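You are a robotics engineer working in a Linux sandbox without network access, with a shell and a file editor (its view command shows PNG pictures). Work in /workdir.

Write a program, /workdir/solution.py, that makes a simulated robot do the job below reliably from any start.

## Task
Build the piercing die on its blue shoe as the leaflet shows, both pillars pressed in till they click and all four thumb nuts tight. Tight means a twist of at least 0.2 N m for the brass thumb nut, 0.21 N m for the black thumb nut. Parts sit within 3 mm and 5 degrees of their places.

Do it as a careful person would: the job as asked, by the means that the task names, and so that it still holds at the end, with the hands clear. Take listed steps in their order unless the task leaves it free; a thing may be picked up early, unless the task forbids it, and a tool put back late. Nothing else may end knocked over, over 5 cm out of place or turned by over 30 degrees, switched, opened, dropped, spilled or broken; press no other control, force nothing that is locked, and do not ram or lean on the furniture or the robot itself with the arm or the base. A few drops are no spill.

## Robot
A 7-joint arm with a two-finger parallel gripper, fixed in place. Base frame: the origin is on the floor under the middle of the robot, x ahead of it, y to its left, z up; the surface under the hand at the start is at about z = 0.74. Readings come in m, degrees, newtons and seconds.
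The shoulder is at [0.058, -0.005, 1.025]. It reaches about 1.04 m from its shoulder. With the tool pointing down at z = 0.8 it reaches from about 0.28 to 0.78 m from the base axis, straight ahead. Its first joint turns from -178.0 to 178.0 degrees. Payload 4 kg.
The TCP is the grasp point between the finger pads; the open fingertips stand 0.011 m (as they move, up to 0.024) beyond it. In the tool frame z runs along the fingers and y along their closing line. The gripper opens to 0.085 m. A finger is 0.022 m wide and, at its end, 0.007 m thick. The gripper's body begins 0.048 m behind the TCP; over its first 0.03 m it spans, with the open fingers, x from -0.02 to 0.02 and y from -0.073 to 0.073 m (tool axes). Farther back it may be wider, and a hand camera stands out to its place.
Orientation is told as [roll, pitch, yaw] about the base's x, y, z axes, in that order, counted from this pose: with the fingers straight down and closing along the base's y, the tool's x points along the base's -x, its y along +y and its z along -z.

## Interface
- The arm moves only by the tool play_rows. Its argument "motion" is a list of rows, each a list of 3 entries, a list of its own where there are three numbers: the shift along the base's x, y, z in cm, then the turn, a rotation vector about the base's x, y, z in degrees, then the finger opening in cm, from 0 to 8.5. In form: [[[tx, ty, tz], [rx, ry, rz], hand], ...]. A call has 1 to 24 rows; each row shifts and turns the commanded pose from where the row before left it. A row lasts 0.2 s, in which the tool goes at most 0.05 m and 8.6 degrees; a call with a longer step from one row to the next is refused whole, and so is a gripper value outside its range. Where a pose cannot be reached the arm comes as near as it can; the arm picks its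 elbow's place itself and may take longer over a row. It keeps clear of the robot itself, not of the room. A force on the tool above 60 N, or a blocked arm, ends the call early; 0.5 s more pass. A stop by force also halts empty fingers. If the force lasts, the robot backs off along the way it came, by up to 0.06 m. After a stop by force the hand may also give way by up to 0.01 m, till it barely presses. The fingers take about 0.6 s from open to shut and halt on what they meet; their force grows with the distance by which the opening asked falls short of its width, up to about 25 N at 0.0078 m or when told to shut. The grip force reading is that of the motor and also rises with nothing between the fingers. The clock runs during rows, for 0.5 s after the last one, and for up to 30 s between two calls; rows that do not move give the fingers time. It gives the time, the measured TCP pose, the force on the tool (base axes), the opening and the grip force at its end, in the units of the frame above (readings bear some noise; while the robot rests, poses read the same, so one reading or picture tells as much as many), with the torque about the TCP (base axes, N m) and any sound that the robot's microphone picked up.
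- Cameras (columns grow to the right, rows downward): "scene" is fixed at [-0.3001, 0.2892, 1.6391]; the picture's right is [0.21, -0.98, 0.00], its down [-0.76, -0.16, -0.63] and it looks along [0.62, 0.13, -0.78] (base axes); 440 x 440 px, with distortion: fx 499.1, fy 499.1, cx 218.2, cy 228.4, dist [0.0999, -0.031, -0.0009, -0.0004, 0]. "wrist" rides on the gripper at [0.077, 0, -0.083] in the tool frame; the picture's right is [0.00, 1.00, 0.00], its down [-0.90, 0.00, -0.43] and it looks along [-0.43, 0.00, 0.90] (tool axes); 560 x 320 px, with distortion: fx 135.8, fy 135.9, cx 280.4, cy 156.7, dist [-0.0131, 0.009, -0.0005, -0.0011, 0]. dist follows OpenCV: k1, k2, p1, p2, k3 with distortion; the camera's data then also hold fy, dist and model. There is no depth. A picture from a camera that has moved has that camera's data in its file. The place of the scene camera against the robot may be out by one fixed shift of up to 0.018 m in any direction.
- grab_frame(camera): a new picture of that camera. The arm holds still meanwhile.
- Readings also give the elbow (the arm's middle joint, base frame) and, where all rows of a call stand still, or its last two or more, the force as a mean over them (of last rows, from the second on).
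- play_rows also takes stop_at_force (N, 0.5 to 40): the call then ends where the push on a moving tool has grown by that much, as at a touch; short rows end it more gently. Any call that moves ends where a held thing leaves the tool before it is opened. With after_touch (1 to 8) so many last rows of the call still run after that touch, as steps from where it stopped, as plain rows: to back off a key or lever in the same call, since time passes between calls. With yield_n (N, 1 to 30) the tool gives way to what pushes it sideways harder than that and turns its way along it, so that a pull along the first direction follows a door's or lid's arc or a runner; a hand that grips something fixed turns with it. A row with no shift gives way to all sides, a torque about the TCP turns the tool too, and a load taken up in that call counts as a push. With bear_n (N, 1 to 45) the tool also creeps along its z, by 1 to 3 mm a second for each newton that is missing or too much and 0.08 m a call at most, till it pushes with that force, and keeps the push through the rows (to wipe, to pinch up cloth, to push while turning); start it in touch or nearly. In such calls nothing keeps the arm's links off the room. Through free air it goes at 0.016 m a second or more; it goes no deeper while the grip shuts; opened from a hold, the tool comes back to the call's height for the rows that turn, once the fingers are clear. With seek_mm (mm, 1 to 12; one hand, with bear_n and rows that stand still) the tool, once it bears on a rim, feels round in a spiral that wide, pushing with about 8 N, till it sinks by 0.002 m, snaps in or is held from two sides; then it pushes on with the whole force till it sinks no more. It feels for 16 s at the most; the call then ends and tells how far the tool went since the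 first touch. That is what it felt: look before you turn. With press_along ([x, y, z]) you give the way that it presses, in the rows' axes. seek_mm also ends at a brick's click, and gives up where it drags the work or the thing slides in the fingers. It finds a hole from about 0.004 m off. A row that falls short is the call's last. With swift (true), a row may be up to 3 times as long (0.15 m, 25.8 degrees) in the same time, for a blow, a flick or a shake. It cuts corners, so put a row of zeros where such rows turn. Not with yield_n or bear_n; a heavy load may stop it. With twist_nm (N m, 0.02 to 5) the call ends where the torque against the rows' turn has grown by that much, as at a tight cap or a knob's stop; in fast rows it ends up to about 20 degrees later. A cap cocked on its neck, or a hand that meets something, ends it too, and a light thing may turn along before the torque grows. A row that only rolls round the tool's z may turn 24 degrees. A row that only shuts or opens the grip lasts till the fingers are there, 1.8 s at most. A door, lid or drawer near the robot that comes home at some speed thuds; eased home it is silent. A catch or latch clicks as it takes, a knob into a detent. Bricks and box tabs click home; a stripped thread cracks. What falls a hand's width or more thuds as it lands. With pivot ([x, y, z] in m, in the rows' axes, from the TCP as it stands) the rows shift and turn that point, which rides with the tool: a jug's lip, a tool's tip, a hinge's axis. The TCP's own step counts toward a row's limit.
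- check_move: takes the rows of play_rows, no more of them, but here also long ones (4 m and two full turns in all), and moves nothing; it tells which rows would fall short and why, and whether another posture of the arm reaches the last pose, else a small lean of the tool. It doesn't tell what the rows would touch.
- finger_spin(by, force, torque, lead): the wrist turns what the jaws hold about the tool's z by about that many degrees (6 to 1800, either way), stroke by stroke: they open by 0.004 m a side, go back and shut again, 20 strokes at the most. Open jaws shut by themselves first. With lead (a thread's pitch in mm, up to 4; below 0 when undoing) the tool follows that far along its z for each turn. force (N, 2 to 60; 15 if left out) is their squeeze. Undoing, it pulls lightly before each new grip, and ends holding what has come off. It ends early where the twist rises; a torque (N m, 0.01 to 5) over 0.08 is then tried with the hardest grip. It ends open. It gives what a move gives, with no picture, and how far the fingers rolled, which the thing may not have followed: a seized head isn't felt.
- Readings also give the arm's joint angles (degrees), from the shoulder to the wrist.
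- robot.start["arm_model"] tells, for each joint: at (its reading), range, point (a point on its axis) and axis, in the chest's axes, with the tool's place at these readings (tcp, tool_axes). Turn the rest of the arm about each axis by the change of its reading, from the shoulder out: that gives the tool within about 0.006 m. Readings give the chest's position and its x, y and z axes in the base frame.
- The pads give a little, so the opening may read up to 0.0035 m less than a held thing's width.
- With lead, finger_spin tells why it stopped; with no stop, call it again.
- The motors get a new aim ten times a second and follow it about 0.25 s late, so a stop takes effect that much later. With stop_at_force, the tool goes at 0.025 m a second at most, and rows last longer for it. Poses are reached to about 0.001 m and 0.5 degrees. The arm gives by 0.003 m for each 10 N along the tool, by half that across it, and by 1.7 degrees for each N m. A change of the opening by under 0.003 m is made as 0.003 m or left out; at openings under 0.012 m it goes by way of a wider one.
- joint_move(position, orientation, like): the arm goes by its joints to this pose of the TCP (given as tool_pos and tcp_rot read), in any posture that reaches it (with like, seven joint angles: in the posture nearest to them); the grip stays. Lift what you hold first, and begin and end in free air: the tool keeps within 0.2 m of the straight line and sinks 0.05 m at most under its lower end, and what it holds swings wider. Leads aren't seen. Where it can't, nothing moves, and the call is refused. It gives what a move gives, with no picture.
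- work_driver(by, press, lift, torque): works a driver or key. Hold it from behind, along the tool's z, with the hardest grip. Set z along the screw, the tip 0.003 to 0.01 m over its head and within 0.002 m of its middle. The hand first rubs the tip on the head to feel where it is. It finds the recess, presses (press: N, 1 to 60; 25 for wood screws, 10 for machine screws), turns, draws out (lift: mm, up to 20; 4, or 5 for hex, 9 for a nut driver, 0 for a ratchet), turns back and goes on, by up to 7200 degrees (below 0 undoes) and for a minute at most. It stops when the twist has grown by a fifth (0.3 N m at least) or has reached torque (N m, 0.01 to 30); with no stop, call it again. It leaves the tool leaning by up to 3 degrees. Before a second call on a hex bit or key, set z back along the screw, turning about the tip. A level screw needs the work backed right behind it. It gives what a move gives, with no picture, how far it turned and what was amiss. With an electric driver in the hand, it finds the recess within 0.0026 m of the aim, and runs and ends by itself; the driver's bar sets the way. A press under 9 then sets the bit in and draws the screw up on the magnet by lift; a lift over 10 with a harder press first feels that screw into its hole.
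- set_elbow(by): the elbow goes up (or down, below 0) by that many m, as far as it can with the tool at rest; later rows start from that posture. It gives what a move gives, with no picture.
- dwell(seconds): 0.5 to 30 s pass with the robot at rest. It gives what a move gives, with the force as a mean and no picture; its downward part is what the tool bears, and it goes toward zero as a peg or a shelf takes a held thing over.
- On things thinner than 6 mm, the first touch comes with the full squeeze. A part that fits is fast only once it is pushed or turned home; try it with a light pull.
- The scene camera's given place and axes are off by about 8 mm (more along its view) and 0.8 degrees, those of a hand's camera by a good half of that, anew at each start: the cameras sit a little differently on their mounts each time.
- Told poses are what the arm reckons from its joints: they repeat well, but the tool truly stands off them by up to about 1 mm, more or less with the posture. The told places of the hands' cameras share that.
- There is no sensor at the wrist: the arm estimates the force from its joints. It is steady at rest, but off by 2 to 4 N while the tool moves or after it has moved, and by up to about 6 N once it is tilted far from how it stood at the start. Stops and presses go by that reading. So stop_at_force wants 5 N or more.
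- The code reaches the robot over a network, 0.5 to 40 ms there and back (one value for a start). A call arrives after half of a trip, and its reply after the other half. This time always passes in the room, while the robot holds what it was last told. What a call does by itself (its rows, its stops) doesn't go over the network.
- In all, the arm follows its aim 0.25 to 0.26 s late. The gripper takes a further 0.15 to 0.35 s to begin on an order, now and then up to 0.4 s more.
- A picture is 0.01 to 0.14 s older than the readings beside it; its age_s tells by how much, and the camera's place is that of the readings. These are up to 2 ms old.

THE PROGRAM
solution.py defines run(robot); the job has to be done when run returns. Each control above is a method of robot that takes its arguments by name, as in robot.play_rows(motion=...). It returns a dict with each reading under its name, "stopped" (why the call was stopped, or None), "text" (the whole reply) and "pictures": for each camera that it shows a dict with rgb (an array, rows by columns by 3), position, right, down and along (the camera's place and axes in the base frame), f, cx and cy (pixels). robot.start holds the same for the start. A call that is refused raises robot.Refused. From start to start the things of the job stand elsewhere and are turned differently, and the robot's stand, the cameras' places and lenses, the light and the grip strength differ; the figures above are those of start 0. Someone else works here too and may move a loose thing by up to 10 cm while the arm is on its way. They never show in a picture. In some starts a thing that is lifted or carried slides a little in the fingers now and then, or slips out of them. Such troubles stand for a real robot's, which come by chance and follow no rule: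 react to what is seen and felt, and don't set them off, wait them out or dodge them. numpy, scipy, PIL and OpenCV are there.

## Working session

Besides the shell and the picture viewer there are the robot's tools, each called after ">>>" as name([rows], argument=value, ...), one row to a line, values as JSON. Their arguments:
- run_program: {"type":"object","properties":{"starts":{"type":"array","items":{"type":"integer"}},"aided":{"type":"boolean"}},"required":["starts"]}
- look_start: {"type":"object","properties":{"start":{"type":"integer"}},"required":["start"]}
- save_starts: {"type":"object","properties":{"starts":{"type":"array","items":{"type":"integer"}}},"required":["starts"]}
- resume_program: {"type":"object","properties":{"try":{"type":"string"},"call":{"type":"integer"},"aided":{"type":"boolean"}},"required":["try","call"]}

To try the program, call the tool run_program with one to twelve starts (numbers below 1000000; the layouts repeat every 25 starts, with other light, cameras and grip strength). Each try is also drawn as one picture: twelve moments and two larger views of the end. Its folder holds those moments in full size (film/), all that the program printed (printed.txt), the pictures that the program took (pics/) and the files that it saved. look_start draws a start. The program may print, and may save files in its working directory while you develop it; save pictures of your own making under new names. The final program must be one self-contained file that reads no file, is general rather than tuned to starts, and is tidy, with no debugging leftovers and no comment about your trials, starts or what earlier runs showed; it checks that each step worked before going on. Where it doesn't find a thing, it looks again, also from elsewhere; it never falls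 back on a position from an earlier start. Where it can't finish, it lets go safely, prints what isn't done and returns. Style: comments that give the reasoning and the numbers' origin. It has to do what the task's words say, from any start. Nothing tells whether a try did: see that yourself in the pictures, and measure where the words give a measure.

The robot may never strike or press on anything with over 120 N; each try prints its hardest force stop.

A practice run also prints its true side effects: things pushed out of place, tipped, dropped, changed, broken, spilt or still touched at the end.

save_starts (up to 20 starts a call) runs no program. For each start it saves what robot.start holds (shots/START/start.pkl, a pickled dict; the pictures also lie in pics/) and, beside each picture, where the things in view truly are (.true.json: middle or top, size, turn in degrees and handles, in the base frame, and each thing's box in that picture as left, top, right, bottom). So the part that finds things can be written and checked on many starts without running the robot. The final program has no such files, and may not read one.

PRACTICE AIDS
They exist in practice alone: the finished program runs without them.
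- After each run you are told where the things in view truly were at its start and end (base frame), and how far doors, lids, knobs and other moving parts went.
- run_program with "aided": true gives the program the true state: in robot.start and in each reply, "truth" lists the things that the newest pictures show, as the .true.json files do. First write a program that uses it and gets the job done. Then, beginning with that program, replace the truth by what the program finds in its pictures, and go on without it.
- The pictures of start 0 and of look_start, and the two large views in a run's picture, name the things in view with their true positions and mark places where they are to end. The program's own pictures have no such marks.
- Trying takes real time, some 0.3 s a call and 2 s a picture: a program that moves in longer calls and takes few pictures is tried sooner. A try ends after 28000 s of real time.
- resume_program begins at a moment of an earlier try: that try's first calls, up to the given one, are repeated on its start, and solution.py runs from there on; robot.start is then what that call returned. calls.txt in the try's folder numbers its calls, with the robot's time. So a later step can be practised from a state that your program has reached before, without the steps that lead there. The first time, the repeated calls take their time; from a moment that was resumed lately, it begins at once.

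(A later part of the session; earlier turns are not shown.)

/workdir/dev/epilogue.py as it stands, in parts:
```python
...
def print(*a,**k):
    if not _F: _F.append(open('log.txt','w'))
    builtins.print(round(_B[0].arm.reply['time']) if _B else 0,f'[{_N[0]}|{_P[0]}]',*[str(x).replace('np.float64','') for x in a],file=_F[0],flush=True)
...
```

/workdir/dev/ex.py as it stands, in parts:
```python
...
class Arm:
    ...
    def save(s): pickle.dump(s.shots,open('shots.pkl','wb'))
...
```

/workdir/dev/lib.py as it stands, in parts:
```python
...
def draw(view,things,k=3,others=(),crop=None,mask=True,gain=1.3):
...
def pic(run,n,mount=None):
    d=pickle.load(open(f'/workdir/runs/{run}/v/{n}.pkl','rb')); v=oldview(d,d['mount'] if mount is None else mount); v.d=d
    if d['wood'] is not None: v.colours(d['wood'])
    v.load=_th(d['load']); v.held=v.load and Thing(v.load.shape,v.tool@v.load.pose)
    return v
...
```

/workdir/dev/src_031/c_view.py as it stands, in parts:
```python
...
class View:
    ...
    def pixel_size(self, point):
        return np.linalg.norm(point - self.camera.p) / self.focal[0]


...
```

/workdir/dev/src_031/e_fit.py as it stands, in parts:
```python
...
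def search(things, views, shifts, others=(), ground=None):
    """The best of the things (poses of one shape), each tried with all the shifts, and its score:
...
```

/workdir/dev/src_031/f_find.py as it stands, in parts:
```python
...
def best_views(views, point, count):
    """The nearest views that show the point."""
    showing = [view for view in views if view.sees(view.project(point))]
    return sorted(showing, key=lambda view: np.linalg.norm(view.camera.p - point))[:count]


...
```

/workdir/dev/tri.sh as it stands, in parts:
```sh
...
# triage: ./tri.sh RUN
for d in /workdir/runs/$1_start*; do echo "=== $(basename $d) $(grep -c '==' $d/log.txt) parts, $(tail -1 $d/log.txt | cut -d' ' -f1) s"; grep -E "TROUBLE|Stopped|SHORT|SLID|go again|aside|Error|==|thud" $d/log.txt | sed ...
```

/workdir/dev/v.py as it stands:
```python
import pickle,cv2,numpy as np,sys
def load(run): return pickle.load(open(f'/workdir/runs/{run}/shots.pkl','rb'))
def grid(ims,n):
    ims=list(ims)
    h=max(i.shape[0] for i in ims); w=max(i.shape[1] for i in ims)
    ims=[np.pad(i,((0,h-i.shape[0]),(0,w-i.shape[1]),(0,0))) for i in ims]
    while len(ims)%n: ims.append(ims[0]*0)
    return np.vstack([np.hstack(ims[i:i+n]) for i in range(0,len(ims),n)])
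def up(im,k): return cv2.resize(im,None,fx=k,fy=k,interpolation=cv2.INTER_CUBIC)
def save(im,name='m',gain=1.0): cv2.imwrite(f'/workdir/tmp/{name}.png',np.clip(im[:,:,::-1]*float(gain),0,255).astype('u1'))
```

>>> run_program(starts=[50,51,52,53,54,55,56,57,58,59,60,61])

```text
start 50: the program ran to its end; ended at 644 s after 328 calls; force stops 0; side effects: none; picture: runs/031_start50/film.png
truly, at the start (base frame, m): die spring middle [0.554, 0.414, 0.779], turned 138.0 degrees; die spring middle [0.662, 0.174, 0.779], turned 73.0 degrees; die block middle [0.09, 0.631, 0.76], turned -66.0 degrees; stripper plate middle [0.073, 0.524, 0.758], turned -54.0 degrees; punch holder middle [0.252, 0.308, 0.775], turned -55.0 degrees; shank plate middle [0.48, 0.197, 0.779], turned 15.0 degrees; stop pin middle [0.301, 0.612, 0.785], turned -45.0 degrees; die button middle [0.561, 0.298, 0.76], turned -166.0 degrees; piercing punch middle [0.152, 0.661, 0.785], turned -45.0 degrees; die button middle [0.304, 0.352, 0.76], turned -65.0 degrees; piercing punch middle [0.194, 0.619, 0.785], turned -45.0 degrees; die button middle [0.699, 0.276, 0.76], turned 59.0 degrees; piercing punch middle [0.237, 0.576, 0.785], turned -45.0 degrees; guide pillar middle [0.205, 0.707, 0.825], turned -45.0 degrees; guide pillar middle [0.255, 0.658, 0.825], turned -45.0 degrees; brass thumb nut middle [0.556, 0.062, 0.759], turned 163.0 degrees
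truly, at the end (base frame, m): die spring middle [0.554, 0.414, 0.779], turned 138.0 degrees; die spring middle [0.662, 0.174, 0.779], turned 73.0 degrees; die block middle [0.129, 0.597, 0.76], turned -48.0 degrees; stripper plate middle [0.073, 0.524, 0.758], turned -54.0 degrees; punch holder middle [0.252, 0.308, 0.775], turned -55.0 degrees; shank plate middle [0.493, 0.123, 0.779], turned 18.0 degrees; stop pin middle [0.408, 0.437, 0.777], turned -90.0 degrees; die button middle [0.561, 0.298, 0.76], turned -166.0 degrees; piercing punch middle [0.152, 0.661, 0.785], turned -45.0 degrees; die button middle [0.304, 0.352, 0.76], turned -65.0 degrees; piercing punch middle [0.194, 0.619, 0.785], turned -45.0 degrees; die button middle [0.699, 0.276, 0.76], turned 59.0 degrees; piercing punch middle [0.237, 0.576, 0.785], turned -45.0 degrees; guide pillar middle [0.205, 0.707, 0.825], turned -45.0 degrees; guide pillar middle [0.255, 0.658, 0.825], turned -45.0 degrees; brass thumb nut middle [0.556, 0.062, 0.759], turned 163.0 degrees
FAILED die block die block: the fingers have no room to take it
1 built

start 51: the program ran to its end; ended at 795 s after 426 calls; force stops 0; side effects: none; picture: runs/031_start51/film.png
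truly, at the start (base frame, m): die spring middle [0.426, 0.242, 0.779], turned -126.0 degrees; die spring middle [0.67, 0.293, 0.779], turned -33.0 degrees; die block middle [0.134, 0.525, 0.76], turned -77.0 degrees; stripper plate middle [0.045, 0.461, 0.758], turned -64.0 degrees; punch holder middle [0.274, 0.274, 0.775], turned 121.0 degrees; shank plate middle [0.441, 0.1, 0.779], turned 121.0 degrees; stop pin middle [0.301, 0.612, 0.785], turned -45.0 degrees; die button middle [0.54, 0.409, 0.76], turned -73.0 degrees; piercing punch middle [0.152, 0.661, 0.785], turned -45.0 degrees; die button middle [0.712, 0.209, 0.76], turned -10.0 degrees; piercing punch middle [0.194, 0.619, 0.785], turned -45.0 degrees; die button middle [0.571, 0.186, 0.76], turned 168.0 degrees; piercing punch middle [0.237, 0.576, 0.785], turned -45.0 degrees; guide pillar middle [0.205, 0.707, 0.825], turned -45.0 degrees; guide pillar middle [0.255, 0.658, 0.825], turned -45.0 degrees; brass thumb nut middle [0.529, 0.048, 0.759], turned 93.0 degrees
truly, at the end (base frame, m): die spring middle [0.426, 0.242, 0.779], turned -126.0 degrees; die spring middle [0.67, 0.293, 0.779], turned -33.0 degrees; die block middle [0.386, 0.414, 0.782], turned -45.0 degrees; stripper plate middle [0.386, 0.414, 0.796], turned -45.0 degrees; punch holder middle [0.274, 0.274, 0.775], turned 121.0 degrees; shank plate middle [0.441, 0.1, 0.779], turned 121.0 degrees; stop pin middle [0.408, 0.437, 0.777], turned -89.0 degrees; piercing punch middle [0.152, 0.661, 0.785], turned -45.0 degrees; piercing punch middle [0.195, 0.619, 0.785], turned -45.0 degrees; piercing punch middle [0.237, 0.576, 0.785], turned -45.0 degrees; guide pillar middle [0.315, 0.485, 0.818], turned -61.0 degrees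; guide pillar middle [0.581, 0.355, 0.765], turned -156.0 degrees; brass thumb nut middle [0.421, 0.378, 0.816], turned 0.0 degrees; brass thumb nut middle [0.35, 0.449, 0.816], turned 36.0 degrees; black thumb nut middle [0.597, 0.39, 0.759], turned 145.0 degrees; black thumb nut middle [0.639, 0.23, 0.759], turned -165.0 degrees
FAILED guide pillar no guide pillar is to be seen
9 built

start 52: the program ran to its end; ended at 1580 s after 758 calls; force stops 0; side effects: none; picture: runs/031_start52/film.png
truly, at the start (base frame, m): die spring middle [0.583, 0.143, 0.779], turned 48.0 degrees; die spring middle [0.813, 0.314, 0.755], turned -50.0 degrees; die block middle [0.165, 0.491, 0.76], turned 4.0 degrees; stripper plate middle [0.203, 0.669, 0.755], turned 67.0 degrees; punch holder middle [0.411, 0.315, 0.775], turned 134.0 degrees; shank plate middle [0.569, 0.067, 0.779], turned -45.0 degrees; stop pin middle [0.407, 0.576, 0.785], turned -45.0 degrees; die button middle [0.347, 0.25, 0.76], turned -167.0 degrees; piercing punch middle [0.258, 0.626, 0.785], turned -45.0 degrees; die button middle [0.467, 0.116, 0.76], turned -127.0 degrees; piercing punch middle [0.301, 0.583, 0.785], turned -45.0 degrees; die button middle [0.678, 0.344, 0.76], turned 1.0 degrees; piercing punch middle [0.343, 0.541, 0.785], turned -45.0 degrees; guide pillar middle [0.311, 0.672, 0.825], turned -45.0 degrees; guide pillar middle [0.361, 0.622, 0.825], turned -45.0 degrees; brass thumb nut middle [0.658, 0.389, 0.759], turned 153.0 degrees
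truly, at the end (base frame, m): die spring middle [0.583, 0.143, 0.779], turned 48.0 degrees; die spring middle [0.813, 0.314, 0.755], turned -50.0 degrees; die block middle [0.492, 0.378, 0.782], turned 135.0 degrees; stripper plate middle [0.512, 0.473, 0.758], turned -39.0 degrees; punch holder middle [0.411, 0.315, 0.775], turned 134.0 degrees; shank plate middle [0.569, 0.067, 0.779], turned -45.0 degrees; stop pin middle [0.451, 0.559, 0.759], turned -58.0 degrees; die button middle [0.492, 0.378, 0.782], turned 151.0 degrees; piercing punch middle [0.258, 0.626, 0.785], turned -45.0 degrees; die button middle [0.474, 0.397, 0.782], turned -159.0 degrees; piercing punch middle [0.301, 0.583, 0.785], turned -45.0 degrees; die button middle [0.51, 0.36, 0.782], turned -55.0 degrees; piercing punch middle [0.343, 0.541, 0.785], turned -45.0 degrees; guide pillar middle [0.311, 0.672, 0.825], turned -45.0 degrees; guide pillar middle [0.361, 0.622, 0.825], turned -45.0 degrees; brass thumb nut middle [0.658, 0.389, 0.759], turned 153.0 degrees
FAILED stop pin stop pin: the fingers have no room to take it
FAILED stripper plate stripper plate: the fingers have no room to take it
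5 built

start 53: the program ran to its end; ended at 1815 s after 983 calls; force stops 0; side effects: die holder was dropped, not set down; die spring1 was dropped, not set down; die nut3 was dropped, not set down; picture: runs/031_start53/film.png
truly, at the start (base frame, m): die spring middle [0.501, -0.261, 0.779], turned -38.0 degrees; die spring middle [0.609, -0.225, 0.779], turned 43.0 degrees; die block middle [0.347, 0.221, 0.76], turned -164.0 degrees; stripper plate middle [0.329, 0.131, 0.758], turned -4.0 degrees; punch holder middle [0.355, -0.08, 0.775], turned -90.0 degrees; shank plate middle [0.35, -0.355, 0.779], turned -90.0 degrees; stop pin middle [0.595, 0.12, 0.785], turned -90.0 degrees; die button middle [0.611, -0.087, 0.76], turned 102.0 degrees; piercing punch middle [0.525, 0.26, 0.785], turned -90.0 degrees; die button middle [0.648, -0.163, 0.76], turned 127.0 degrees; piercing punch middle [0.525, 0.2, 0.785], turned -90.0 degrees; die button middle [0.352, -0.227, 0.76], turned -72.0 degrees; piercing punch middle [0.525, 0.14, 0.785], turned -90.0 degrees; guide pillar middle [0.595, 0.255, 0.825], turned -90.0 degrees; guide pillar middle [0.595, 0.185, 0.825], turned -90.0 degrees; brass thumb nut middle [0.305, -0.243, 0.759], turned 9.0 degrees
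truly, at the end (base frame, m): die spring middle [0.515, 0.02, 0.807], turned 7.0 degrees; die spring middle [0.516, -0.18, 0.807], turned 86.0 degrees; die block middle [0.516, -0.08, 0.782], turned 90.0 degrees; stripper plate middle [0.515, -0.08, 0.796], turned -90.0 degrees; punch holder middle [0.515, -0.08, 0.857], turned 90.0 degrees; shank plate middle [0.516, -0.08, 0.88], turned -90.0 degrees; guide pillar middle [0.515, 0.02, 0.818], turned -120.0 degrees; guide pillar middle [0.515, -0.18, 0.818], turned -119.0 degrees; brass thumb nut middle [0.515, -0.03, 0.816], turned -101.0 degrees; brass thumb nut middle [0.515, -0.13, 0.816], turned -38.0 degrees; black thumb nut middle [0.515, -0.03, 0.886], turned 74.0 degrees; black thumb nut middle [0.638, -0.262, 0.759], turned 49.0 degrees; die shoe middle [0.515, -0.08, 0.781], turned -90.0 degrees; die parts board middle [0.465, -0.08, 0.761], turned -90.0 degrees; piercing die leaflet middle [0.782, -0.102, 0.873], turned -92.0 degrees
FAILED black thumb nut black thumb nut: the fingers have no room to take it
19 built

start 54: the program ran to its end; ended at 1099 s after 564 calls; force stops 0; side effects: die pillar1 is still touched; picture: runs/031_start54/film.png
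truly, at the start (base frame, m): die spring middle [0.628, -0.123, 0.779], turned 90.0 degrees; die spring middle [0.627, -0.247, 0.779], turned 17.0 degrees; die block middle [0.369, 0.084, 0.76], turned 84.0 degrees; stripper plate middle [0.33, 0.221, 0.758], turned -160.0 degrees; punch holder middle [0.385, -0.2, 0.775], turned 75.0 degrees; shank plate middle [0.35, -0.405, 0.779], turned -90.0 degrees; stop pin middle [0.595, 0.07, 0.785], turned -90.0 degrees; die button middle [0.512, -0.282, 0.76], turned -13.0 degrees; piercing punch middle [0.525, 0.21, 0.785], turned -90.0 degrees; die button middle [0.545, -0.401, 0.76], turned -45.0 degrees; piercing punch middle [0.525, 0.15, 0.785], turned -90.0 degrees; die button middle [0.458, -0.366, 0.76], turned -127.0 degrees; piercing punch middle [0.525, 0.09, 0.785], turned -90.0 degrees; guide pillar middle [0.595, 0.205, 0.825], turned -90.0 degrees; guide pillar middle [0.595, 0.135, 0.825], turned -90.0 degrees; brass thumb nut middle [0.281, -0.421, 0.759], turned -69.0 degrees
truly, at the end (base frame, m): die spring middle [0.628, -0.123, 0.779], turned 90.0 degrees; die spring middle [0.627, -0.247, 0.779], turned 17.0 degrees; die block middle [0.515, -0.131, 0.782], turned -89.0 degrees; stripper plate middle [0.515, -0.131, 0.796], turned 90.0 degrees; punch holder middle [0.385, -0.2, 0.775], turned 75.0 degrees; shank plate middle [0.35, -0.405, 0.779], turned -90.0 degrees; stop pin middle [0.547, -0.13, 0.777], turned -147.0 degrees; piercing punch middle [0.525, 0.21, 0.785], turned -90.0 degrees; piercing punch middle [0.525, 0.15, 0.785], turned -90.0 degrees; piercing punch middle [0.525, 0.09, 0.785], turned -90.0 degrees; guide pillar middle [0.514, -0.03, 0.818], turned -134.0 degrees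; guide pillar middle [0.159, 0.029, 0.058], turned -166.0 degrees; brass thumb nut middle [0.514, -0.08, 0.816], turned -149.0 degrees; brass thumb nut middle [0.515, -0.18, 0.816], turned 91.0 degrees; black thumb nut middle [0.644, -0.349, 0.759], turned 83.0 degrees; black thumb nut middle [0.57, -0.484, 0.759], turned -77.0 degrees
FAILED guide pillar no guide pillar is to be seen
9 built

start 55: the program ran to its end; ended at 2631 s after 1327 calls; force stops 0; side effects: none; picture: runs/031_start55/film.png
truly, at the start (base frame, m): die spring middle [0.571, -0.398, 0.779], turned -76.0 degrees; die spring middle [0.367, -0.294, 0.779], turned -71.0 degrees; die block middle [0.408, 0.087, 0.76], turned -2.0 degrees; stripper plate middle [0.369, 0.2, 0.758], turned -91.0 degrees; punch holder middle [0.348, -0.14, 0.775], turned 87.0 degrees; shank plate middle [0.35, -0.405, 0.779], turned -90.0 degrees; stop pin middle [0.595, 0.07, 0.785], turned -90.0 degrees; die button middle [0.464, -0.372, 0.76], turned -126.0 degrees; piercing punch middle [0.525, 0.21, 0.785], turned -90.0 degrees; die button middle [0.586, -0.446, 0.76], turned 126.0 degrees; piercing punch middle [0.525, 0.15, 0.785], turned -90.0 degrees; die button middle [0.667, -0.372, 0.748], turned 87.0 degrees; piercing punch middle [0.525, 0.09, 0.785], turned -90.0 degrees; guide pillar middle [0.595, 0.205, 0.825], turned -90.0 degrees; guide pillar middle [0.595, 0.135, 0.825], turned -90.0 degrees; brass thumb nut middle [0.629, -0.31, 0.759], turned -112.0 degrees
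truly, at the end (base frame, m): die spring middle [0.515, -0.23, 0.807], turned -76.0 degrees; die spring middle [0.516, -0.029, 0.807], turned -26.0 degrees; die block middle [0.515, -0.13, 0.782], turned -90.0 degrees; stripper plate middle [0.515, -0.13, 0.796], turned 90.0 degrees; punch holder middle [0.515, -0.129, 0.857], turned 90.0 degrees; shank plate middle [0.515, -0.13, 0.88], turned -90.0 degrees; stop pin middle [0.659, -0.105, 0.747], turned -5.0 degrees; guide pillar middle [0.515, -0.23, 0.818], turned -134.0 degrees; guide pillar middle [0.515, -0.03, 0.818], turned -104.0 degrees; brass thumb nut middle [0.616, -0.168, 0.759], turned -139.0 degrees; black thumb nut middle [0.525, -0.485, 0.759], turned -82.0 degrees; black thumb nut middle [0.515, -0.079, 0.886], turned -115.0 degrees; die parts board middle [0.465, -0.13, 0.761], turned -90.0 degrees; die shoe middle [0.515, -0.13, 0.781], turned -90.0 degrees
FAILED stop pin stop pin: the fingers have no room to take it
FAILED brass thumb nut brass thumb nut: the fingers have no room to take it
FAILED black thumb nut black thumb nut: the fingers have no room to take it
19 built

start 56: the program ran to its end; ended at 919 s after 419 calls; force stops 0; side effects: none; picture: runs/031_start56/film.png
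truly, at the start (base frame, m): die spring middle [0.464, -0.49, 0.779], turned -124.0 degrees; die spring middle [0.689, -0.408, 0.755], turned 89.0 degrees; die block middle [0.463, 0.085, 0.76], turned 80.0 degrees; stripper plate middle [0.521, 0.268, 0.758], turned -165.0 degrees; punch holder middle [0.355, -0.083, 0.775], turned -76.0 degrees; shank plate middle [0.291, -0.403, 0.779], turned -85.0 degrees; stop pin middle [0.595, 0.07, 0.785], turned -90.0 degrees; die button middle [0.518, -0.381, 0.76], turned -143.0 degrees; piercing punch middle [0.525, 0.21, 0.785], turned -90.0 degrees; die button middle [0.613, -0.193, 0.76], turned -41.0 degrees; piercing punch middle [0.525, 0.15, 0.785], turned -90.0 degrees; die button middle [0.365, -0.447, 0.76], turned 37.0 degrees; piercing punch middle [0.525, 0.09, 0.785], turned -90.0 degrees; guide pillar middle [0.595, 0.205, 0.825], turned -90.0 degrees; guide pillar middle [0.595, 0.135, 0.825], turned -90.0 degrees; brass thumb nut middle [0.301, -0.236, 0.759], turned 9.0 degrees
truly, at the end (base frame, m): die spring middle [0.464, -0.49, 0.779], turned -124.0 degrees; die spring middle [0.689, -0.408, 0.755], turned 89.0 degrees; die block middle [0.515, -0.12, 0.819], turned 90.0 degrees; stripper plate middle [0.521, 0.268, 0.758], turned -165.0 degrees; punch holder middle [0.355, -0.083, 0.775], turned -76.0 degrees; shank plate middle [0.291, -0.403, 0.779], turned -85.0 degrees; stop pin middle [0.588, -0.061, 0.759], turned 179.0 degrees; die button middle [0.518, -0.381, 0.76], turned -143.0 degrees; piercing punch middle [0.525, 0.21, 0.785], turned -90.0 degrees; die button middle [0.613, -0.193, 0.76], turned -41.0 degrees; piercing punch middle [0.525, 0.15, 0.785], turned -90.0 degrees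; die button middle [0.365, -0.447, 0.76], turned 37.0 degrees; piercing punch middle [0.525, 0.09, 0.785], turned -90.0 degrees; guide pillar middle [0.595, 0.205, 0.825], turned -90.0 degrees; guide pillar middle [0.595, 0.135, 0.825], turned -90.0 degrees; brass thumb nut middle [0.301, -0.236, 0.759], turned 9.0 degrees
FAILED stop pin stop pin: the fingers have no room to take it
FAILED die block no die block is to be seen
1 built

start 57: the program ran to its end; ended at 872 s after 482 calls; force stops 0; side effects: none; picture: runs/031_start57/film.png
truly, at the start (base frame, m): die spring middle [0.768, 0.288, 0.779], turned 156.0 degrees; die spring middle [0.585, 0.418, 0.779], turned -97.0 degrees; die block middle [0.059, 0.601, 0.76], turned 74.0 degrees; stripper plate middle [0.117, 0.444, 0.758], turned -63.0 degrees; punch holder middle [0.308, 0.336, 0.775], turned -45.0 degrees; shank plate middle [0.523, 0.099, 0.779], turned 138.0 degrees; stop pin middle [0.336, 0.647, 0.785], turned -45.0 degrees; die button middle [0.272, 0.464, 0.76], turned -19.0 degrees; piercing punch middle [0.187, 0.696, 0.785], turned -45.0 degrees; die button middle [0.438, 0.315, 0.76], turned 167.0 degrees; piercing punch middle [0.23, 0.654, 0.785], turned -45.0 degrees; die button middle [0.524, 0.265, 0.76], turned 32.0 degrees; piercing punch middle [0.272, 0.612, 0.785], turned -45.0 degrees; guide pillar middle [0.24, 0.742, 0.825], turned -45.0 degrees; guide pillar middle [0.29, 0.693, 0.825], turned -45.0 degrees; brass thumb nut middle [0.45, 0.204, 0.759], turned 156.0 degrees
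truly, at the end (base frame, m): die spring middle [0.768, 0.289, 0.779], turned 156.0 degrees; die spring middle [0.585, 0.418, 0.779], turned -97.0 degrees; die block middle [0.421, 0.449, 0.782], turned 135.0 degrees; stripper plate middle [0.421, 0.45, 0.796], turned -45.0 degrees; punch holder middle [0.308, 0.336, 0.775], turned -45.0 degrees; shank plate middle [0.523, 0.099, 0.779], turned 138.0 degrees; stop pin middle [0.444, 0.472, 0.777], turned -76.0 degrees; piercing punch middle [0.187, 0.697, 0.785], turned -45.0 degrees; piercing punch middle [0.23, 0.654, 0.785], turned -45.0 degrees; piercing punch middle [0.272, 0.612, 0.785], turned -45.0 degrees; guide pillar middle [0.464, 0.457, 0.835], turned -78.0 degrees; guide pillar middle [0.35, 0.52, 0.818], turned -61.0 degrees; brass thumb nut middle [0.385, 0.484, 0.816], turned 43.0 degrees; brass thumb nut middle [0.456, 0.414, 0.816], turned 49.0 degrees; black thumb nut middle [0.635, 0.331, 0.759], turned 126.0 degrees; black thumb nut middle [0.315, 0.233, 0.759], turned -22.0 degrees
FAILED guide pillar no guide pillar is to be seen
9 built

start 58: the program ran to its end; ended at 3303 s after 1623 calls; force stops 0; side effects: none; picture: runs/031_start58/film.png
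truly, at the start (base frame, m): die spring middle [0.559, -0.28, 0.779], turned 19.0 degrees; die spring middle [0.641, -0.232, 0.779], turned -3.0 degrees; die block middle [0.347, 0.25, 0.76], turned 175.0 degrees; stripper plate middle [0.44, 0.367, 0.758], turned 5.0 degrees; punch holder middle [0.332, 0.061, 0.775], turned 94.0 degrees; shank plate middle [0.384, -0.317, 0.779], turned 100.0 degrees; stop pin middle [0.595, 0.17, 0.785], turned -90.0 degrees; die button middle [0.664, -0.332, 0.748], turned 90.0 degrees; piercing punch middle [0.525, 0.31, 0.785], turned -90.0 degrees; die button middle [0.528, -0.224, 0.76], turned -175.0 degrees; piercing punch middle [0.525, 0.25, 0.785], turned -90.0 degrees; die button middle [0.413, -0.079, 0.76], turned -90.0 degrees; piercing punch middle [0.525, 0.19, 0.785], turned -90.0 degrees; guide pillar middle [0.595, 0.305, 0.825], turned -90.0 degrees; guide pillar middle [0.595, 0.235, 0.825], turned -90.0 degrees; brass thumb nut middle [0.459, 0.127, 0.759], turned 129.0 degrees
truly, at the end (base frame, m): die spring middle [0.559, -0.28, 0.779], turned 19.0 degrees; die spring middle [0.641, -0.232, 0.779], turned -3.0 degrees; die block middle [0.515, -0.03, 0.782], turned 90.0 degrees; stripper plate middle [0.516, -0.03, 0.796], turned -90.0 degrees; punch holder middle [0.332, 0.061, 0.775], turned 94.0 degrees; shank plate middle [0.384, -0.317, 0.779], turned 100.0 degrees; stop pin middle [0.547, -0.03, 0.777], turned 127.0 degrees; piercing punch middle [0.525, 0.31, 0.785], turned -90.0 degrees; piercing punch middle [0.525, 0.25, 0.785], turned -90.0 degrees; piercing punch middle [0.525, 0.19, 0.785], turned -90.0 degrees; guide pillar middle [0.294, 0.646, 0.753], turned 24.0 degrees; guide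 pillar middle [0.515, 0.07, 0.818], turned -65.0 degrees; brass thumb nut middle [0.543, 0.069, 0.781], turned -17.0 degrees; brass thumb nut middle [0.271, -0.109, 0.751], turned 170.0 degrees; black thumb nut middle [0.489, -0.406, 0.759], turned 2.0 degrees; black thumb nut middle [0.615, -0.118, 0.759], turned 87.0 degrees
FAILED brass thumb nut brass thumb nut: the fingers have no room to take it
FAILED brass thumb nut brass thumb nut: the fingers have no room to take it
FAILED guide pillar guide pillar: it is no longer where it was
9 built

start 59: the program ran to its end; ended at 346 s after 163 calls; force stops 0; side effects: none; picture: runs/031_start59/film.png
truly, at the start (base frame, m): die spring middle [0.565, -0.477, 0.779], turned -22.0 degrees; die spring middle [0.64, -0.141, 0.779], turned -76.0 degrees; die block middle [0.431, 0.072, 0.76], turned 17.0 degrees; stripper plate middle [0.324, 0.184, 0.758], turned -146.0 degrees; punch holder middle [0.355, -0.13, 0.775], turned -90.0 degrees; shank plate middle [0.397, -0.412, 0.779], turned -26.0 degrees; stop pin middle [0.595, 0.07, 0.785], turned -90.0 degrees; die button middle [0.495, -0.437, 0.76], turned 106.0 degrees; piercing punch middle [0.525, 0.21, 0.785], turned -90.0 degrees; die button middle [0.402, -0.331, 0.76], turned -165.0 degrees; piercing punch middle [0.525, 0.15, 0.785], turned -90.0 degrees; die button middle [0.398, -0.497, 0.76], turned -27.0 degrees; piercing punch middle [0.525, 0.09, 0.785], turned -90.0 degrees; guide pillar middle [0.595, 0.205, 0.825], turned -90.0 degrees; guide pillar middle [0.595, 0.135, 0.825], turned -90.0 degrees; brass thumb nut middle [0.497, -0.478, 0.759], turned 110.0 degrees
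truly, at the end (base frame, m): die spring middle [0.565, -0.477, 0.779], turned -22.0 degrees; die spring middle [0.64, -0.141, 0.779], turned -76.0 degrees; die block middle [0.365, 0.041, 0.76], turned 10.0 degrees; stripper plate middle [0.324, 0.184, 0.758], turned -146.0 degrees; punch holder middle [0.355, -0.13, 0.775], turned -90.0 degrees; shank plate middle [0.397, -0.412, 0.779], turned -26.0 degrees; stop pin middle [0.547, -0.13, 0.777], turned -150.0 degrees; die button middle [0.495, -0.437, 0.76], turned 106.0 degrees; piercing punch middle [0.525, 0.21, 0.785], turned -90.0 degrees; die button middle [0.402, -0.331, 0.76], turned -165.0 degrees; piercing punch middle [0.525, 0.15, 0.785], turned -90.0 degrees; die button middle [0.398, -0.497, 0.76], turned -27.0 degrees; piercing punch middle [0.525, 0.09, 0.785], turned -90.0 degrees; guide pillar middle [0.595, 0.205, 0.825], turned -90.0 degrees; guide pillar middle [0.595, 0.135, 0.825], turned -90.0 degrees; brass thumb nut middle [0.497, -0.478, 0.759], turned 110.0 degrees
FAILED die block no die block is to be seen
1 built

start 60: the program ran to its end; ended at 1459 s after 815 calls; force stops 0; side effects: none; picture: runs/031_start60/film.png
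truly, at the start (base frame, m): die spring middle [0.369, -0.242, 0.779], turned 110.0 degrees; die spring middle [0.537, -0.179, 0.779], turned 116.0 degrees; die block middle [0.423, 0.288, 0.76], turned 96.0 degrees; stripper plate middle [0.342, 0.448, 0.758], turned -7.0 degrees; punch holder middle [0.355, 0.07, 0.775], turned -90.0 degrees; shank plate middle [0.329, -0.14, 0.779], turned 85.0 degrees; stop pin middle [0.595, 0.27, 0.785], turned -90.0 degrees; die button middle [0.468, -0.105, 0.76], turned 103.0 degrees; piercing punch middle [0.525, 0.41, 0.785], turned -90.0 degrees; die button middle [0.624, 0.135, 0.76], turned 28.0 degrees; piercing punch middle [0.525, 0.35, 0.785], turned -90.0 degrees; die button middle [0.496, -0.302, 0.76], turned -45.0 degrees; piercing punch middle [0.525, 0.29, 0.785], turned -90.0 degrees; guide pillar middle [0.595, 0.405, 0.825], turned -90.0 degrees; guide pillar middle [0.595, 0.335, 0.825], turned -90.0 degrees; brass thumb nut middle [0.589, -0.104, 0.759], turned -153.0 degrees
truly, at the end (base frame, m): die spring middle [0.516, -0.03, 0.807], turned 143.0 degrees; die spring middle [0.515, 0.17, 0.807], turned 145.0 degrees; die block middle [0.515, 0.071, 0.782], turned -90.0 degrees; stripper plate middle [0.515, 0.071, 0.796], turned 90.0 degrees; punch holder middle [0.432, 0.076, 0.775], turned -91.0 degrees; shank plate middle [0.329, -0.14, 0.779], turned 85.0 degrees; stop pin middle [0.547, 0.07, 0.777], turned 174.0 degrees; piercing punch middle [0.525, 0.41, 0.785], turned -90.0 degrees; piercing punch middle [0.525, 0.35, 0.785], turned -90.0 degrees; piercing punch middle [0.525, 0.29, 0.785], turned -90.0 degrees; guide pillar middle [0.515, -0.03, 0.818], turned -120.0 degrees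; guide pillar middle [0.515, 0.17, 0.818], turned -105.0 degrees; brass thumb nut middle [0.515, 0.12, 0.816], turned 93.0 degrees; brass thumb nut middle [0.515, 0.02, 0.816], turned -172.0 degrees; black thumb nut middle [0.271, -0.14, 0.752], turned -90.0 degrees; black thumb nut middle [0.526, -0.113, 0.759], turned 127.0 degrees
FAILED punch holder punch holder: the fingers have no room to take it
12 built

start 61: the program ran to its end; ended at 363 s after 169 calls; force stops 0; side effects: none; picture: runs/031_start61/film.png
truly, at the start (base frame, m): die spring middle [0.428, -0.124, 0.779], turned 90.0 degrees; die spring middle [0.535, -0.193, 0.779], turned -67.0 degrees; die block middle [0.423, 0.422, 0.76], turned 174.0 degrees; stripper plate middle [0.308, 0.329, 0.758], turned 85.0 degrees; punch holder middle [0.367, 0.091, 0.775], turned -93.0 degrees; shank plate middle [0.424, -0.283, 0.779], turned 5.0 degrees; stop pin middle [0.595, 0.27, 0.785], turned -90.0 degrees; die button middle [0.619, 0.115, 0.76], turned 100.0 degrees; piercing punch middle [0.525, 0.41, 0.785], turned -90.0 degrees; die button middle [0.434, -0.072, 0.76], turned 151.0 degrees; piercing punch middle [0.525, 0.35, 0.785], turned -90.0 degrees; die button middle [0.301, -0.234, 0.76], turned 83.0 degrees; piercing punch middle [0.525, 0.29, 0.785], turned -90.0 degrees; guide pillar middle [0.595, 0.405, 0.825], turned -90.0 degrees; guide pillar middle [0.595, 0.335, 0.825], turned -90.0 degrees; brass thumb nut middle [0.661, -0.281, 0.75], turned -111.0 degrees
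truly, at the end (base frame, m): die spring middle [0.428, -0.124, 0.779], turned 90.0 degrees; die spring middle [0.535, -0.193, 0.779], turned -67.0 degrees; die block middle [0.499, 0.139, 0.797], turned -113.0 degrees; stripper plate middle [0.308, 0.329, 0.758], turned 85.0 degrees; punch holder middle [0.367, 0.091, 0.775], turned -93.0 degrees; shank plate middle [0.424, -0.283, 0.779], turned 5.0 degrees; stop pin middle [0.547, 0.07, 0.777], turned -119.0 degrees; die button middle [0.619, 0.115, 0.76], turned 100.0 degrees; piercing punch middle [0.525, 0.41, 0.785], turned -90.0 degrees; die button middle [0.434, -0.072, 0.76], turned 151.0 degrees; piercing punch middle [0.525, 0.35, 0.785], turned -90.0 degrees; die button middle [0.301, -0.234, 0.76], turned 83.0 degrees; piercing punch middle [0.525, 0.29, 0.785], turned -90.0 degrees; guide pillar middle [0.595, 0.405, 0.825], turned -90.0 degrees; guide pillar middle [0.595, 0.335, 0.825], turned -90.0 degrees; brass thumb nut middle [0.661, -0.281, 0.75], turned -112.0 degrees
FAILED die block no die block is to be seen
1 built
```

```bash
cd /workdir; cat > dev/inj.py <<'E'
import sys,glob,re
ok=bad=0
for f in sorted(glob.glob(f'/workdir/runs/{sys.argv[1]}_start*/log.txt')):
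    r=f.split('/')[3]; T=open(f).read(); S=re.split(r'\n(?=\d+ \[\d+\|\d+\] == )',T)[1:]
    for s in S:
        L=s.splitlines(); tr=[re.sub(r'.*TROUBLE ','',l)[:22] for l in L if 'TROUBLE' in l]
        if not tr and 'FAILED' not in s and 'Error' not in s: continue
        fail='FAILED' in s or 'Error' in s; ok+=not fail; bad+=fail
        inj=re.search(r'INJECT (.*)',s); st=[re.sub(r'array|np.float32|[()\']','',x) for x in re.findall(r"study .*? -> \('[a-z ]+', (.*)",s)]
        u=[]; [u.append(t) for t in tr if t not in u and t!='injected']
        if fail or len(sys.argv)>2 or u: print('FAIL' if fail else 'ok  ',r[-7:],L[0].split(' ',1)[1][:34],int(L[-1].split()[0])-int(L[0].split()[0]) if L[-1].split()[0].isdigit() else '?','s',inj and re.sub(' +',' ',inj[1]),'aside'*s.count(' aside '),u,'|',re.sub(' +',' ',st[0]) if st else '')
print(ok,'ok',bad,'failed')
E
python3 dev/inj.py 031 all
```

```text
FAIL start50 [75|23] == 1 die block 0.0 486 s 6 26 [-234. -17. 98.]  ['the fingers have no ro'] | 
FAIL start51 [275|52] == 9 guide pillar 100.0 323 s 19 28 [ 74. 15. 166.] aside ['the arm was held up (s'] | 0.43, [117.1, 70.5, 3.7], 105.7, 26
FAIL start52 [58|22] == 0 stop pin 0.0 562 s 3 16 [-105. 66. 87.]  ['the fingers have no ro'] | 0.46, [-156.3, 99.4, -16.1], 89.1, 77
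ok   start52 [318|126] == 1 die block 0.0 121 s 10 23 [-116. -29. 82.]  [] | 
ok   start52 [410|147] == 3 die button 0.0 82 s None  ['the fingers did not cl'] | 
FAIL start52 [489|164] == 5 stripper plate 0.0 586 s 27 35 [ 16. -0. 170.]  ['the fingers have no ro'] | 0.51, [-13.2, 121.2, -15. ], 0.0, -54
ok   start53 [202|40] == 6 brass thumb nut -50. 94 s None  ['it is no longer where '] | 0.63, [ 176.8, -147.6, -15. ], 0.0, -24
ok   start53 [339|68] == 10 die spring -100.0 99 s 4 24 [109. 89. 192.]  [] | 
ok   start53 [398|85] == 11 die spring 100.0 98 s 3 13 [136. 78. 192.]  [] | 
ok   start53 [456|102] == 12 punch holder 0.0 122 s 6 16 [ 3. -80. 159.]  [] | 
ok   start53 [520|119] == 13 piercing punch -26 130 s 9 26 [-204. 31. 214.]  [] | 0.53, [-205.3, 35. , 14.8], 91.8, 6
ok   start53 [721|158] == 17 black thumb nut -5 141 s 3 31 [222. 90. 173.]  [] | 0.57, [181.7, 123.1, -19.8], 1.8, -38
FAIL start53 [790|178] == 18 black thumb nut 50 399 s None  ['the fingers have no ro'] | 
ok   start54 [77|23] == 1 die block 0.0 131 s 17 27 [-38. -13. 83.]  [] | 0.55, [-95.1, -61.3, 6.3], 16.9, 269
ok   start54 [199|51] == 4 die button 26.0 190 s 3 13 [79. 2. 91.] aside [] | 0.48, [137.8, 4.7, -14.5], 85.5, -7
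ok   start54 [347|87] == 7 brass thumb nut 50.0 123 s 13 24 [128. 4. 84.]  [] | 0.61, [167.5, 9.1, -15. ], 0.0, 33
ok   start54 [413|107] == 8 guide pillar -100.0 120 s 10 16 [-100. -0. 151.]  [] | 
FAIL start54 [480|124] == 9 guide pillar 100.0 202 s None  [] | 0.18, [-280.7, 311.8, -28.8], 92.1, 161
FAIL start55 [50|19] == 0 stop pin 0.0 604 s 4 15 [-76. 60. 85.] aside ['the fingers did not cl', 'the fingers have no ro'] | 0.5, [-109.5, 94.2, -14.9], 89.0, 56
ok   start55 [502|157] == 6 brass thumb nut -50 200 s 12 24 [12. 46. 84.] aside [] | 0.59, [ 38.9, 100.3, -14.6], 177.5, 183
FAIL start55 [598|185] == 7 brass thumb nut 50. 414 s None  ['the fingers have no ro'] | 
ok   start55 [915|277] == 13 piercing punch -26 99 s 5 19 [-161. 16. 214.]  [] | 
ok   start55 [1066|303] == 17 black thumb nut - 135 s 6 35 [282. 38. 174.]  [] | 0.52, [355.6, 10.2, -14.8], 177.2, 171
FAIL start55 [1134|323] == 18 black thumb nut 5 381 s None  ['the fingers have no ro'] | 
FAIL start56 [56|22] == 0 stop pin 0.0 564 s 6 15 [-37. 48. 86.]  ['the fingers have no ro'] | 0.48, [-69.3, 72.7, -14.5], 91.1, -3
FAIL start56 [315|126] == 1 die block 0.0 207 s 13 18 [ 29. 0. 102.]  [] | 0.24, [-16.5, -14.5, 51.5], 9.9, 93
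ok   start57 [84|26] == 1 die block 0.0 116 s 12 24 [-144. -17. 98.]  [] | 
ok   start57 [198|51] == 4 die button 26.0 101 s 0 16 [-104. -84. 91.]  [] | 
ok   start57 [311|76] == 7 brass thumb nut 50.0 132 s 21 26 [50. -0. 84.]  [] | 0.64, [83.8, 17.2, 7. ], 0.0, -28
FAIL start57 [407|100] == 9 guide pillar 100.0 144 s 24 33 [ 74. 14. 166.]  [] | 
ok   start58 [62|25] == 0 stop pin 0.0 306 s 2 17 [-129. 72. 87.] aside ['the arm was held up (s'] | 0.51, [-122.8, 73.1, -15.3], 89.3, 173
ok   start58 [208|69] == 1 die block 0.0 144 s 11 22 [-82. -19. 83.]  [] | 0.61, [-177.4, -61.8, -1.7], 10.7, 208
ok   start58 [279|89] == 2 die button -26.0 132 s 6 16 [ 1. -29. 90.]  [] | 0.62, [-161.9, -52.1, -15. ], 0.0, -42
ok   start58 [383|116] == 4 die button 26.0 203 s None asideaside ['the arm was held up (s'] | 0.52, [207.2, -54.2, -14.3], 89.8, -28
FAIL start58 [520|147] == 6 brass thumb nut -50 562 s 8 16 [-72. -7. 84.]  ['the fingers have no ro'] | 0.63, [-98.8, 17.7, 6.9], 176.7, -75
FAIL start58 [779|251] == 7 brass thumb nut 50. 408 s None  ['the fingers have no ro'] | 
ok   start58 [967|323] == 8 guide pillar -100.0 480 s 3 28 [-318. 78. 241.]  ['it is not home', 'it is no longer where '] | 0.23, [-332.3, 70.9, 69.5], 0.0, 51
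FAIL start58 [1199|388] == 9 guide pillar 100.0 808 s None  ['it is no longer where '] | 0.15, [-73.8, -14.4, 18.8], 90.7, 101
FAIL start59 [75|23] == 1 die block 0.0 183 s 3 19 [-151. -33. 83.]  [] | 0.29, [-188.9, -81.2, 5.9], 9.5, -3
ok   start60 [39|16] == 0 stop pin 0.0 136 s 13 18 [ 0. 32. 71.]  [] | 0.44, [ 9.1, 43.1, 7. ], 88.6, 18
ok   start60 [111|36] == 1 die block 0.0 133 s 7 16 [-85. -14. 82.]  [] | 0.62, [-116.6, -34. , 11.9], 9.9, -88
ok   start60 [181|56] == 2 die button -26.0 105 s 2 12 [-44. 55. 92.]  [] | 
ok   start60 [244|73] == 3 die button 0.0 127 s 7 11 [-0. -1. 60.]  [] | 0.45, [-5.3, 14.1, 23.8], 11.0, 253
ok   start60 [323|93] == 4 die button 26.0 105 s 2 24 [313. 3. 91.]  [] | 
FAIL start60 [562|138] == 12 punch holder 0.0 467 s 11 16 [ -0. 0. 158.]  ['the fingers have no ro'] | 
FAIL start61 [68|20] == 1 die block 0.0 223 s 18 25 [-37. 2. 98.]  [] | 0.22, [-86.4, -0.4, 50.8], 98.4, -14
28 ok 18 failed
```

```bash
cd /workdir/dev; cat > t34.py <<'E'
"""crops of the nearest views round a world point: run:lo:hi:x,y,z ..."""
from lib import *
ims=[]
for a in sys.argv[1:]:
    r,lo,hi,p=a.split(':'); p=np.array(eval(p)); V=[pic(r,i) for i in range(int(lo),int(hi))]
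    for v in best_views(V,p,2):
        h=int(np.clip(0.10/v.pixel_size(p),30,100)); im=draw(v,[],k=4,crop=(p,h),mask=False); im=cv2.resize(im,(300,300),interpolation=cv2.INTER_AREA)
        cv2.putText(im,f'{r[-2:]}:{V.index(v)+int(lo)}',(2,14),0,.5,(255,255,0),1); ims.append(im)
save(grid(ims,4))
E
python3 t34.py 031_start50:25:40:0.129,0.597,0.76 031_start51:55:80:0.581,0.355,0.765 031_start52:166:185:0.512,0.473,0.758 031_start56:128:145:0.515,-0.12,0.819 031_start57:102:118:0.464,0.457,0.835 031_start59:25:42:0.365,0.041,0.76 031_start60:140:153:0.432,0.076,0.775 031_start61:22:40:0.499,0.139,0.797
```

```text
(no output)
```

View /workdir/tmp/m.png

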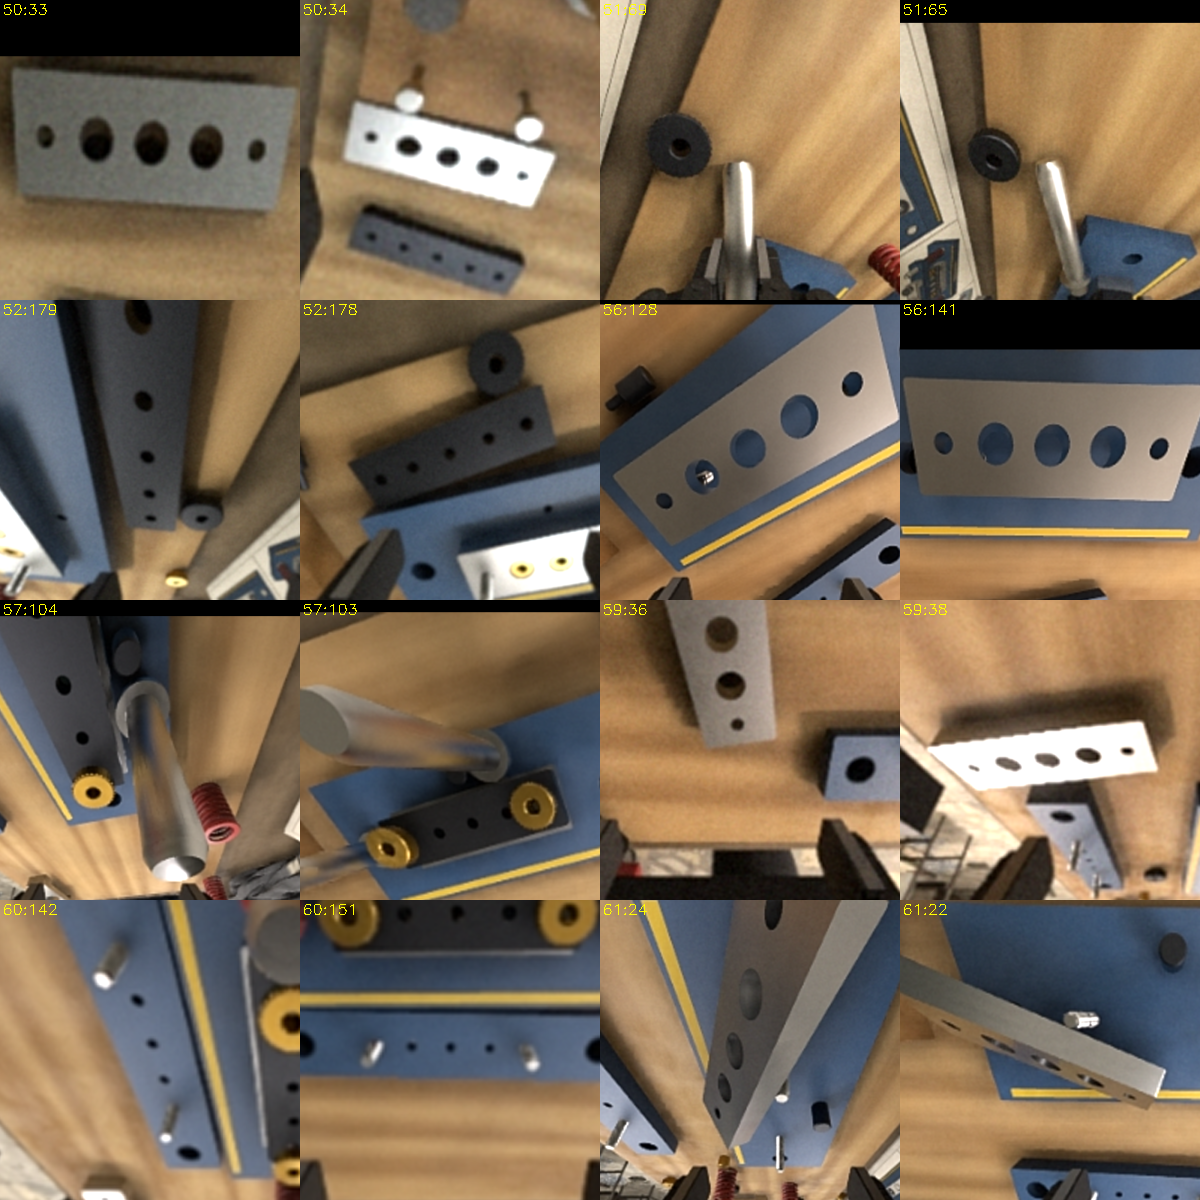

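```bash
cd /workdir/runs; f(){ awk "/== $2 /,/== $3 /" $1/log.txt | sed 's/array//g; s/  */ /g; s/; the commanded.*//' | grep -v "gauge\|again" | cut -c1-${5:-150} | head -$4; echo; }; f 031_start59 1 2 12; f 031_start51 9 10 24;  f 031_start58 8 10 34; f 031_start54 8 10 16
```

```text
163 [75|23] == 1 die block 0.0
163 [75|23] plan die block 0.0 1.0 lean 0 0 wrist 5 -72
168 [78|24] take [0.6 0.1 0. ] joints [-22. 40. -50. 112. 41. 48. -34.]
174 [81|24] grip 0.044 [ 0.3 -0.1 -0.1]
179 [84|25] INJECT 3 19 [-151. -33. 83.]
180 [85|25] TROUBLE injected
198 [96|28] shoe [0.3 0.1 0. ] 0.0 0.46
198 [96|28] aim [-0.2 0.2 -0.5] -0.01 0.8 [(0.0)]
198 [96|28] seated 0.14 [-0.5 -0.5 32. ] 7.2
243 [118|39] study die block -> ('die block', (0.29), ([-188.9, -81.2, 5.9]), (9.5), -3)
336 [159|58] study brass thumb nut -> ('brass thumb nut', (0.59), ([348.1, -18.3, -15. ]), (0.0), -53)
336 [159|58] FAILED die block no die block is to be seen

472 [275|52] == 9 guide pillar 100.0
472 [275|52] plan guide pillar 0.5 0.0 lean 0 0 wrist 2 4
477 [278|53] take [ 0.4 -1.3 0. ] joints [72. 62. -6. 24. 6. 94. 0.]
483 [281|53] grip 0.0189 [-0.4 0. 0.2]
490 [285|54] INJECT 19 28 [ 74. 15. 166.]
492 [286|54] TROUBLE injected
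512 [297|57] shoe [ 0.1 -0. 0. ] 0.0 0.46
512 [297|57] aim [ 0. 0. -0.2] 0.01 0.78 [(0.0)]
512 [297|57] seated 0.13 [0.5 0.5 1. ] 0.0
566 [319|68] study guide pillar -> ('guide pillar', (0.43), ([117.1, 70.5, 3.7]), (105.7), 26)
566 [319|68] aside guide pillar 0.3 0.2 lean 16 10 wrist -56 91 tilt 90
579 [323|69] take [0.1 0.3 0. ] joints [ 38. 65. -12. 36. 13. 96. -60.]
585 [326|69] grip 0.0189 [ 0.4 -0.7 -0.2]
614 [342|73] study guide pillar -> ('guide pillar', (0.41), ([181.3, 5.9, -1.1]), (81.5), 163)
628 [348|76] shoe [0.2 0.1 0. ] 0.1 0.48
628 [348|76] aim [ 0.1 0.3 -0. ] 0.06 0.83 [(0.0)]
628 [348|76] seated 0.13 [0. 0.5 0. ] 0.0
628 [348|76] plan guide pillar 0.5 0.8 lean 31 50 wrist 68 -21
634 [351|77] take [-0.4 0.5 0. ] joints [ 34. 55. -32. 74. 53. 82. 41.]
640 [354|77] grip 0.0189 [ 0. -0.2 -0.3]
642 [357|78] < play_rows None stopped in row 15: the held thing left the tool
645 [357|78] TROUBLE the arm was held up (stopped in row 15: the held thing left the tool
665 [368|81] shoe [0.1 0.2 0. ] 0.0 0.49
665 [368|81] aim [-0.1 0.3 -0.1] 0.03 0.82 [(0.0)]

2015 [967|323] == 8 guide pillar -100.0
2015 [967|323] plan guide pillar 0.0 0.0 lean 0 0 wrist 0 6
2022 [970|324] take [-0.2 -0.4 0. ] joints [ 21. 49. -20. 55. 15. 78. -8.]
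2028 [973|324] grip 0.0187 [-0.1 0. -0.1]
2030 [976|325] < play_rows thud None
2032 [976|325] INJECT 3 28 [-318. 78. 241.]
2033 [977|325] TROUBLE injected
2050 [988|328] shoe [0.1 0.1 0. ] 0.1 0.48
2050 [988|328] aim [-0.2 0. 0.2] 0.06 0.86 [(0.0)]
2050 [988|328] seated 0.11 [-0.5 0.5 6. ] 0.0
2107 [1010|339] study guide pillar -> ('guide pillar', (0.23), ([-332.3, 70.9, 69.5]), (0.0), 51)
2126 [1017|342] study guide pillar -> ('guide pillar', (0.1), ([-324. , 18.5, 22.6]), (79.8), 88)
2126 [1017|342] plan guide pillar 0.0 0.0 lean 0 0 wrist -24 6
2135 [1020|343] take [-0.4 -0.2 0. ] joints [ 6. 48. -39. 64. 29. 77. -42.]
2141 [1023|343] grip 0.0187 [ 0.2 0.1 -0.3]
2148 [1027|345] slide 0.42 0.41 [0.3 0. 1. ] 1 
2148 [1027|345] aim [-0.1 0. -0. ] -0.06 0.79 [(0.3)]
2152 [1031|345] peck [ 0.4 -0.1] 10.0 0.1
2153 [1033|346] slide 0.36 0.33 [-1.7 -0. -1.1] 3 
2153 [1033|346] aim [-0.3 -0. -0. ] -0.03 0.75 [(1.0)]
2158 [1037|346] peck [-0.1 0.1] -0.3 1.8 0.3
2162 [1040|346] peck [1.2 0. ] -0.2 0.6 0.0
2166 [1043|346] peck [-1.9 -0.4] 0.1 1.7 0.1
2170 [1046|346] peck [-0.9 0.2] -0.0 1.3 0.2
2174 [1049|346] peck [-0.1 -0.9] -0.0 2.0 0.1
2178 [1052|346] peck [0.4 0.6] -0.1 2.0 0.1
2182 [1055|346] peck [2.2 0.3] -3.1 2.0 1.9
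2186 [1058|346] down 3.9 [-2.4 -0.3] [-1. 2. 1.]
2193 [1060|346] press 1.9 False [-2. 1. 1.]
2196 [1064|347] aim [-0. -0.2 0.1] -0.04 0.89 [(0.0)]
2196 [1064|347] seated 0.48 [-0.5 0.5 17. ] 0.0
2205 [1069|347] touched 8.8
2208 [1070|347] pressed 8.8 False
2214 [1073|347] touched 8.7

777 [413|107] == 8 guide pillar -100.0
777 [413|107] plan guide pillar 0.0 0.0 lean 0 0 wrist 0 3
785 [417|108] take [-0.5 -0.7 0. ] joints [ -4. 42. -34. 73. 23. 71. -15.]
791 [420|108] grip 0.0184 [-0.1 0.1 0. ]
796 [423|109] INJECT 10 16 [-100. -0. 151.]
798 [424|109] TROUBLE injected
817 [435|112] shoe [-0.4 -0.3 0. ] 0.2 0.49
817 [435|112] aim [ 0.4 -0.8 -0.3] 0.16 0.82 [(0.0)]
817 [435|112] seated 0.13 [-0.5 0.5 20. ] 0.0
846 [451|120] plan guide pillar 0.0 0.0 lean 0 0 wrist 24 3
854 [454|121] take [ 0.2 -0.7 0. ] joints [ -0. 48. -46. 67. 34. 77. 2.]
860 [457|121] grip 0.0189 [ 0.4 -0.1 -0.1]
867 [461|123] slide 0.46 0.46 [ 0.7 0. -1. ] 1 
867 [461|123] aim [ 0.6 -0.5 -0.1] 0.16 0.76 [(0.6)]
867 [462|123] < play_rows thud None
873 [466|123] peck [0.4 0.6] -3.4 2.1 1.8 1.9
```

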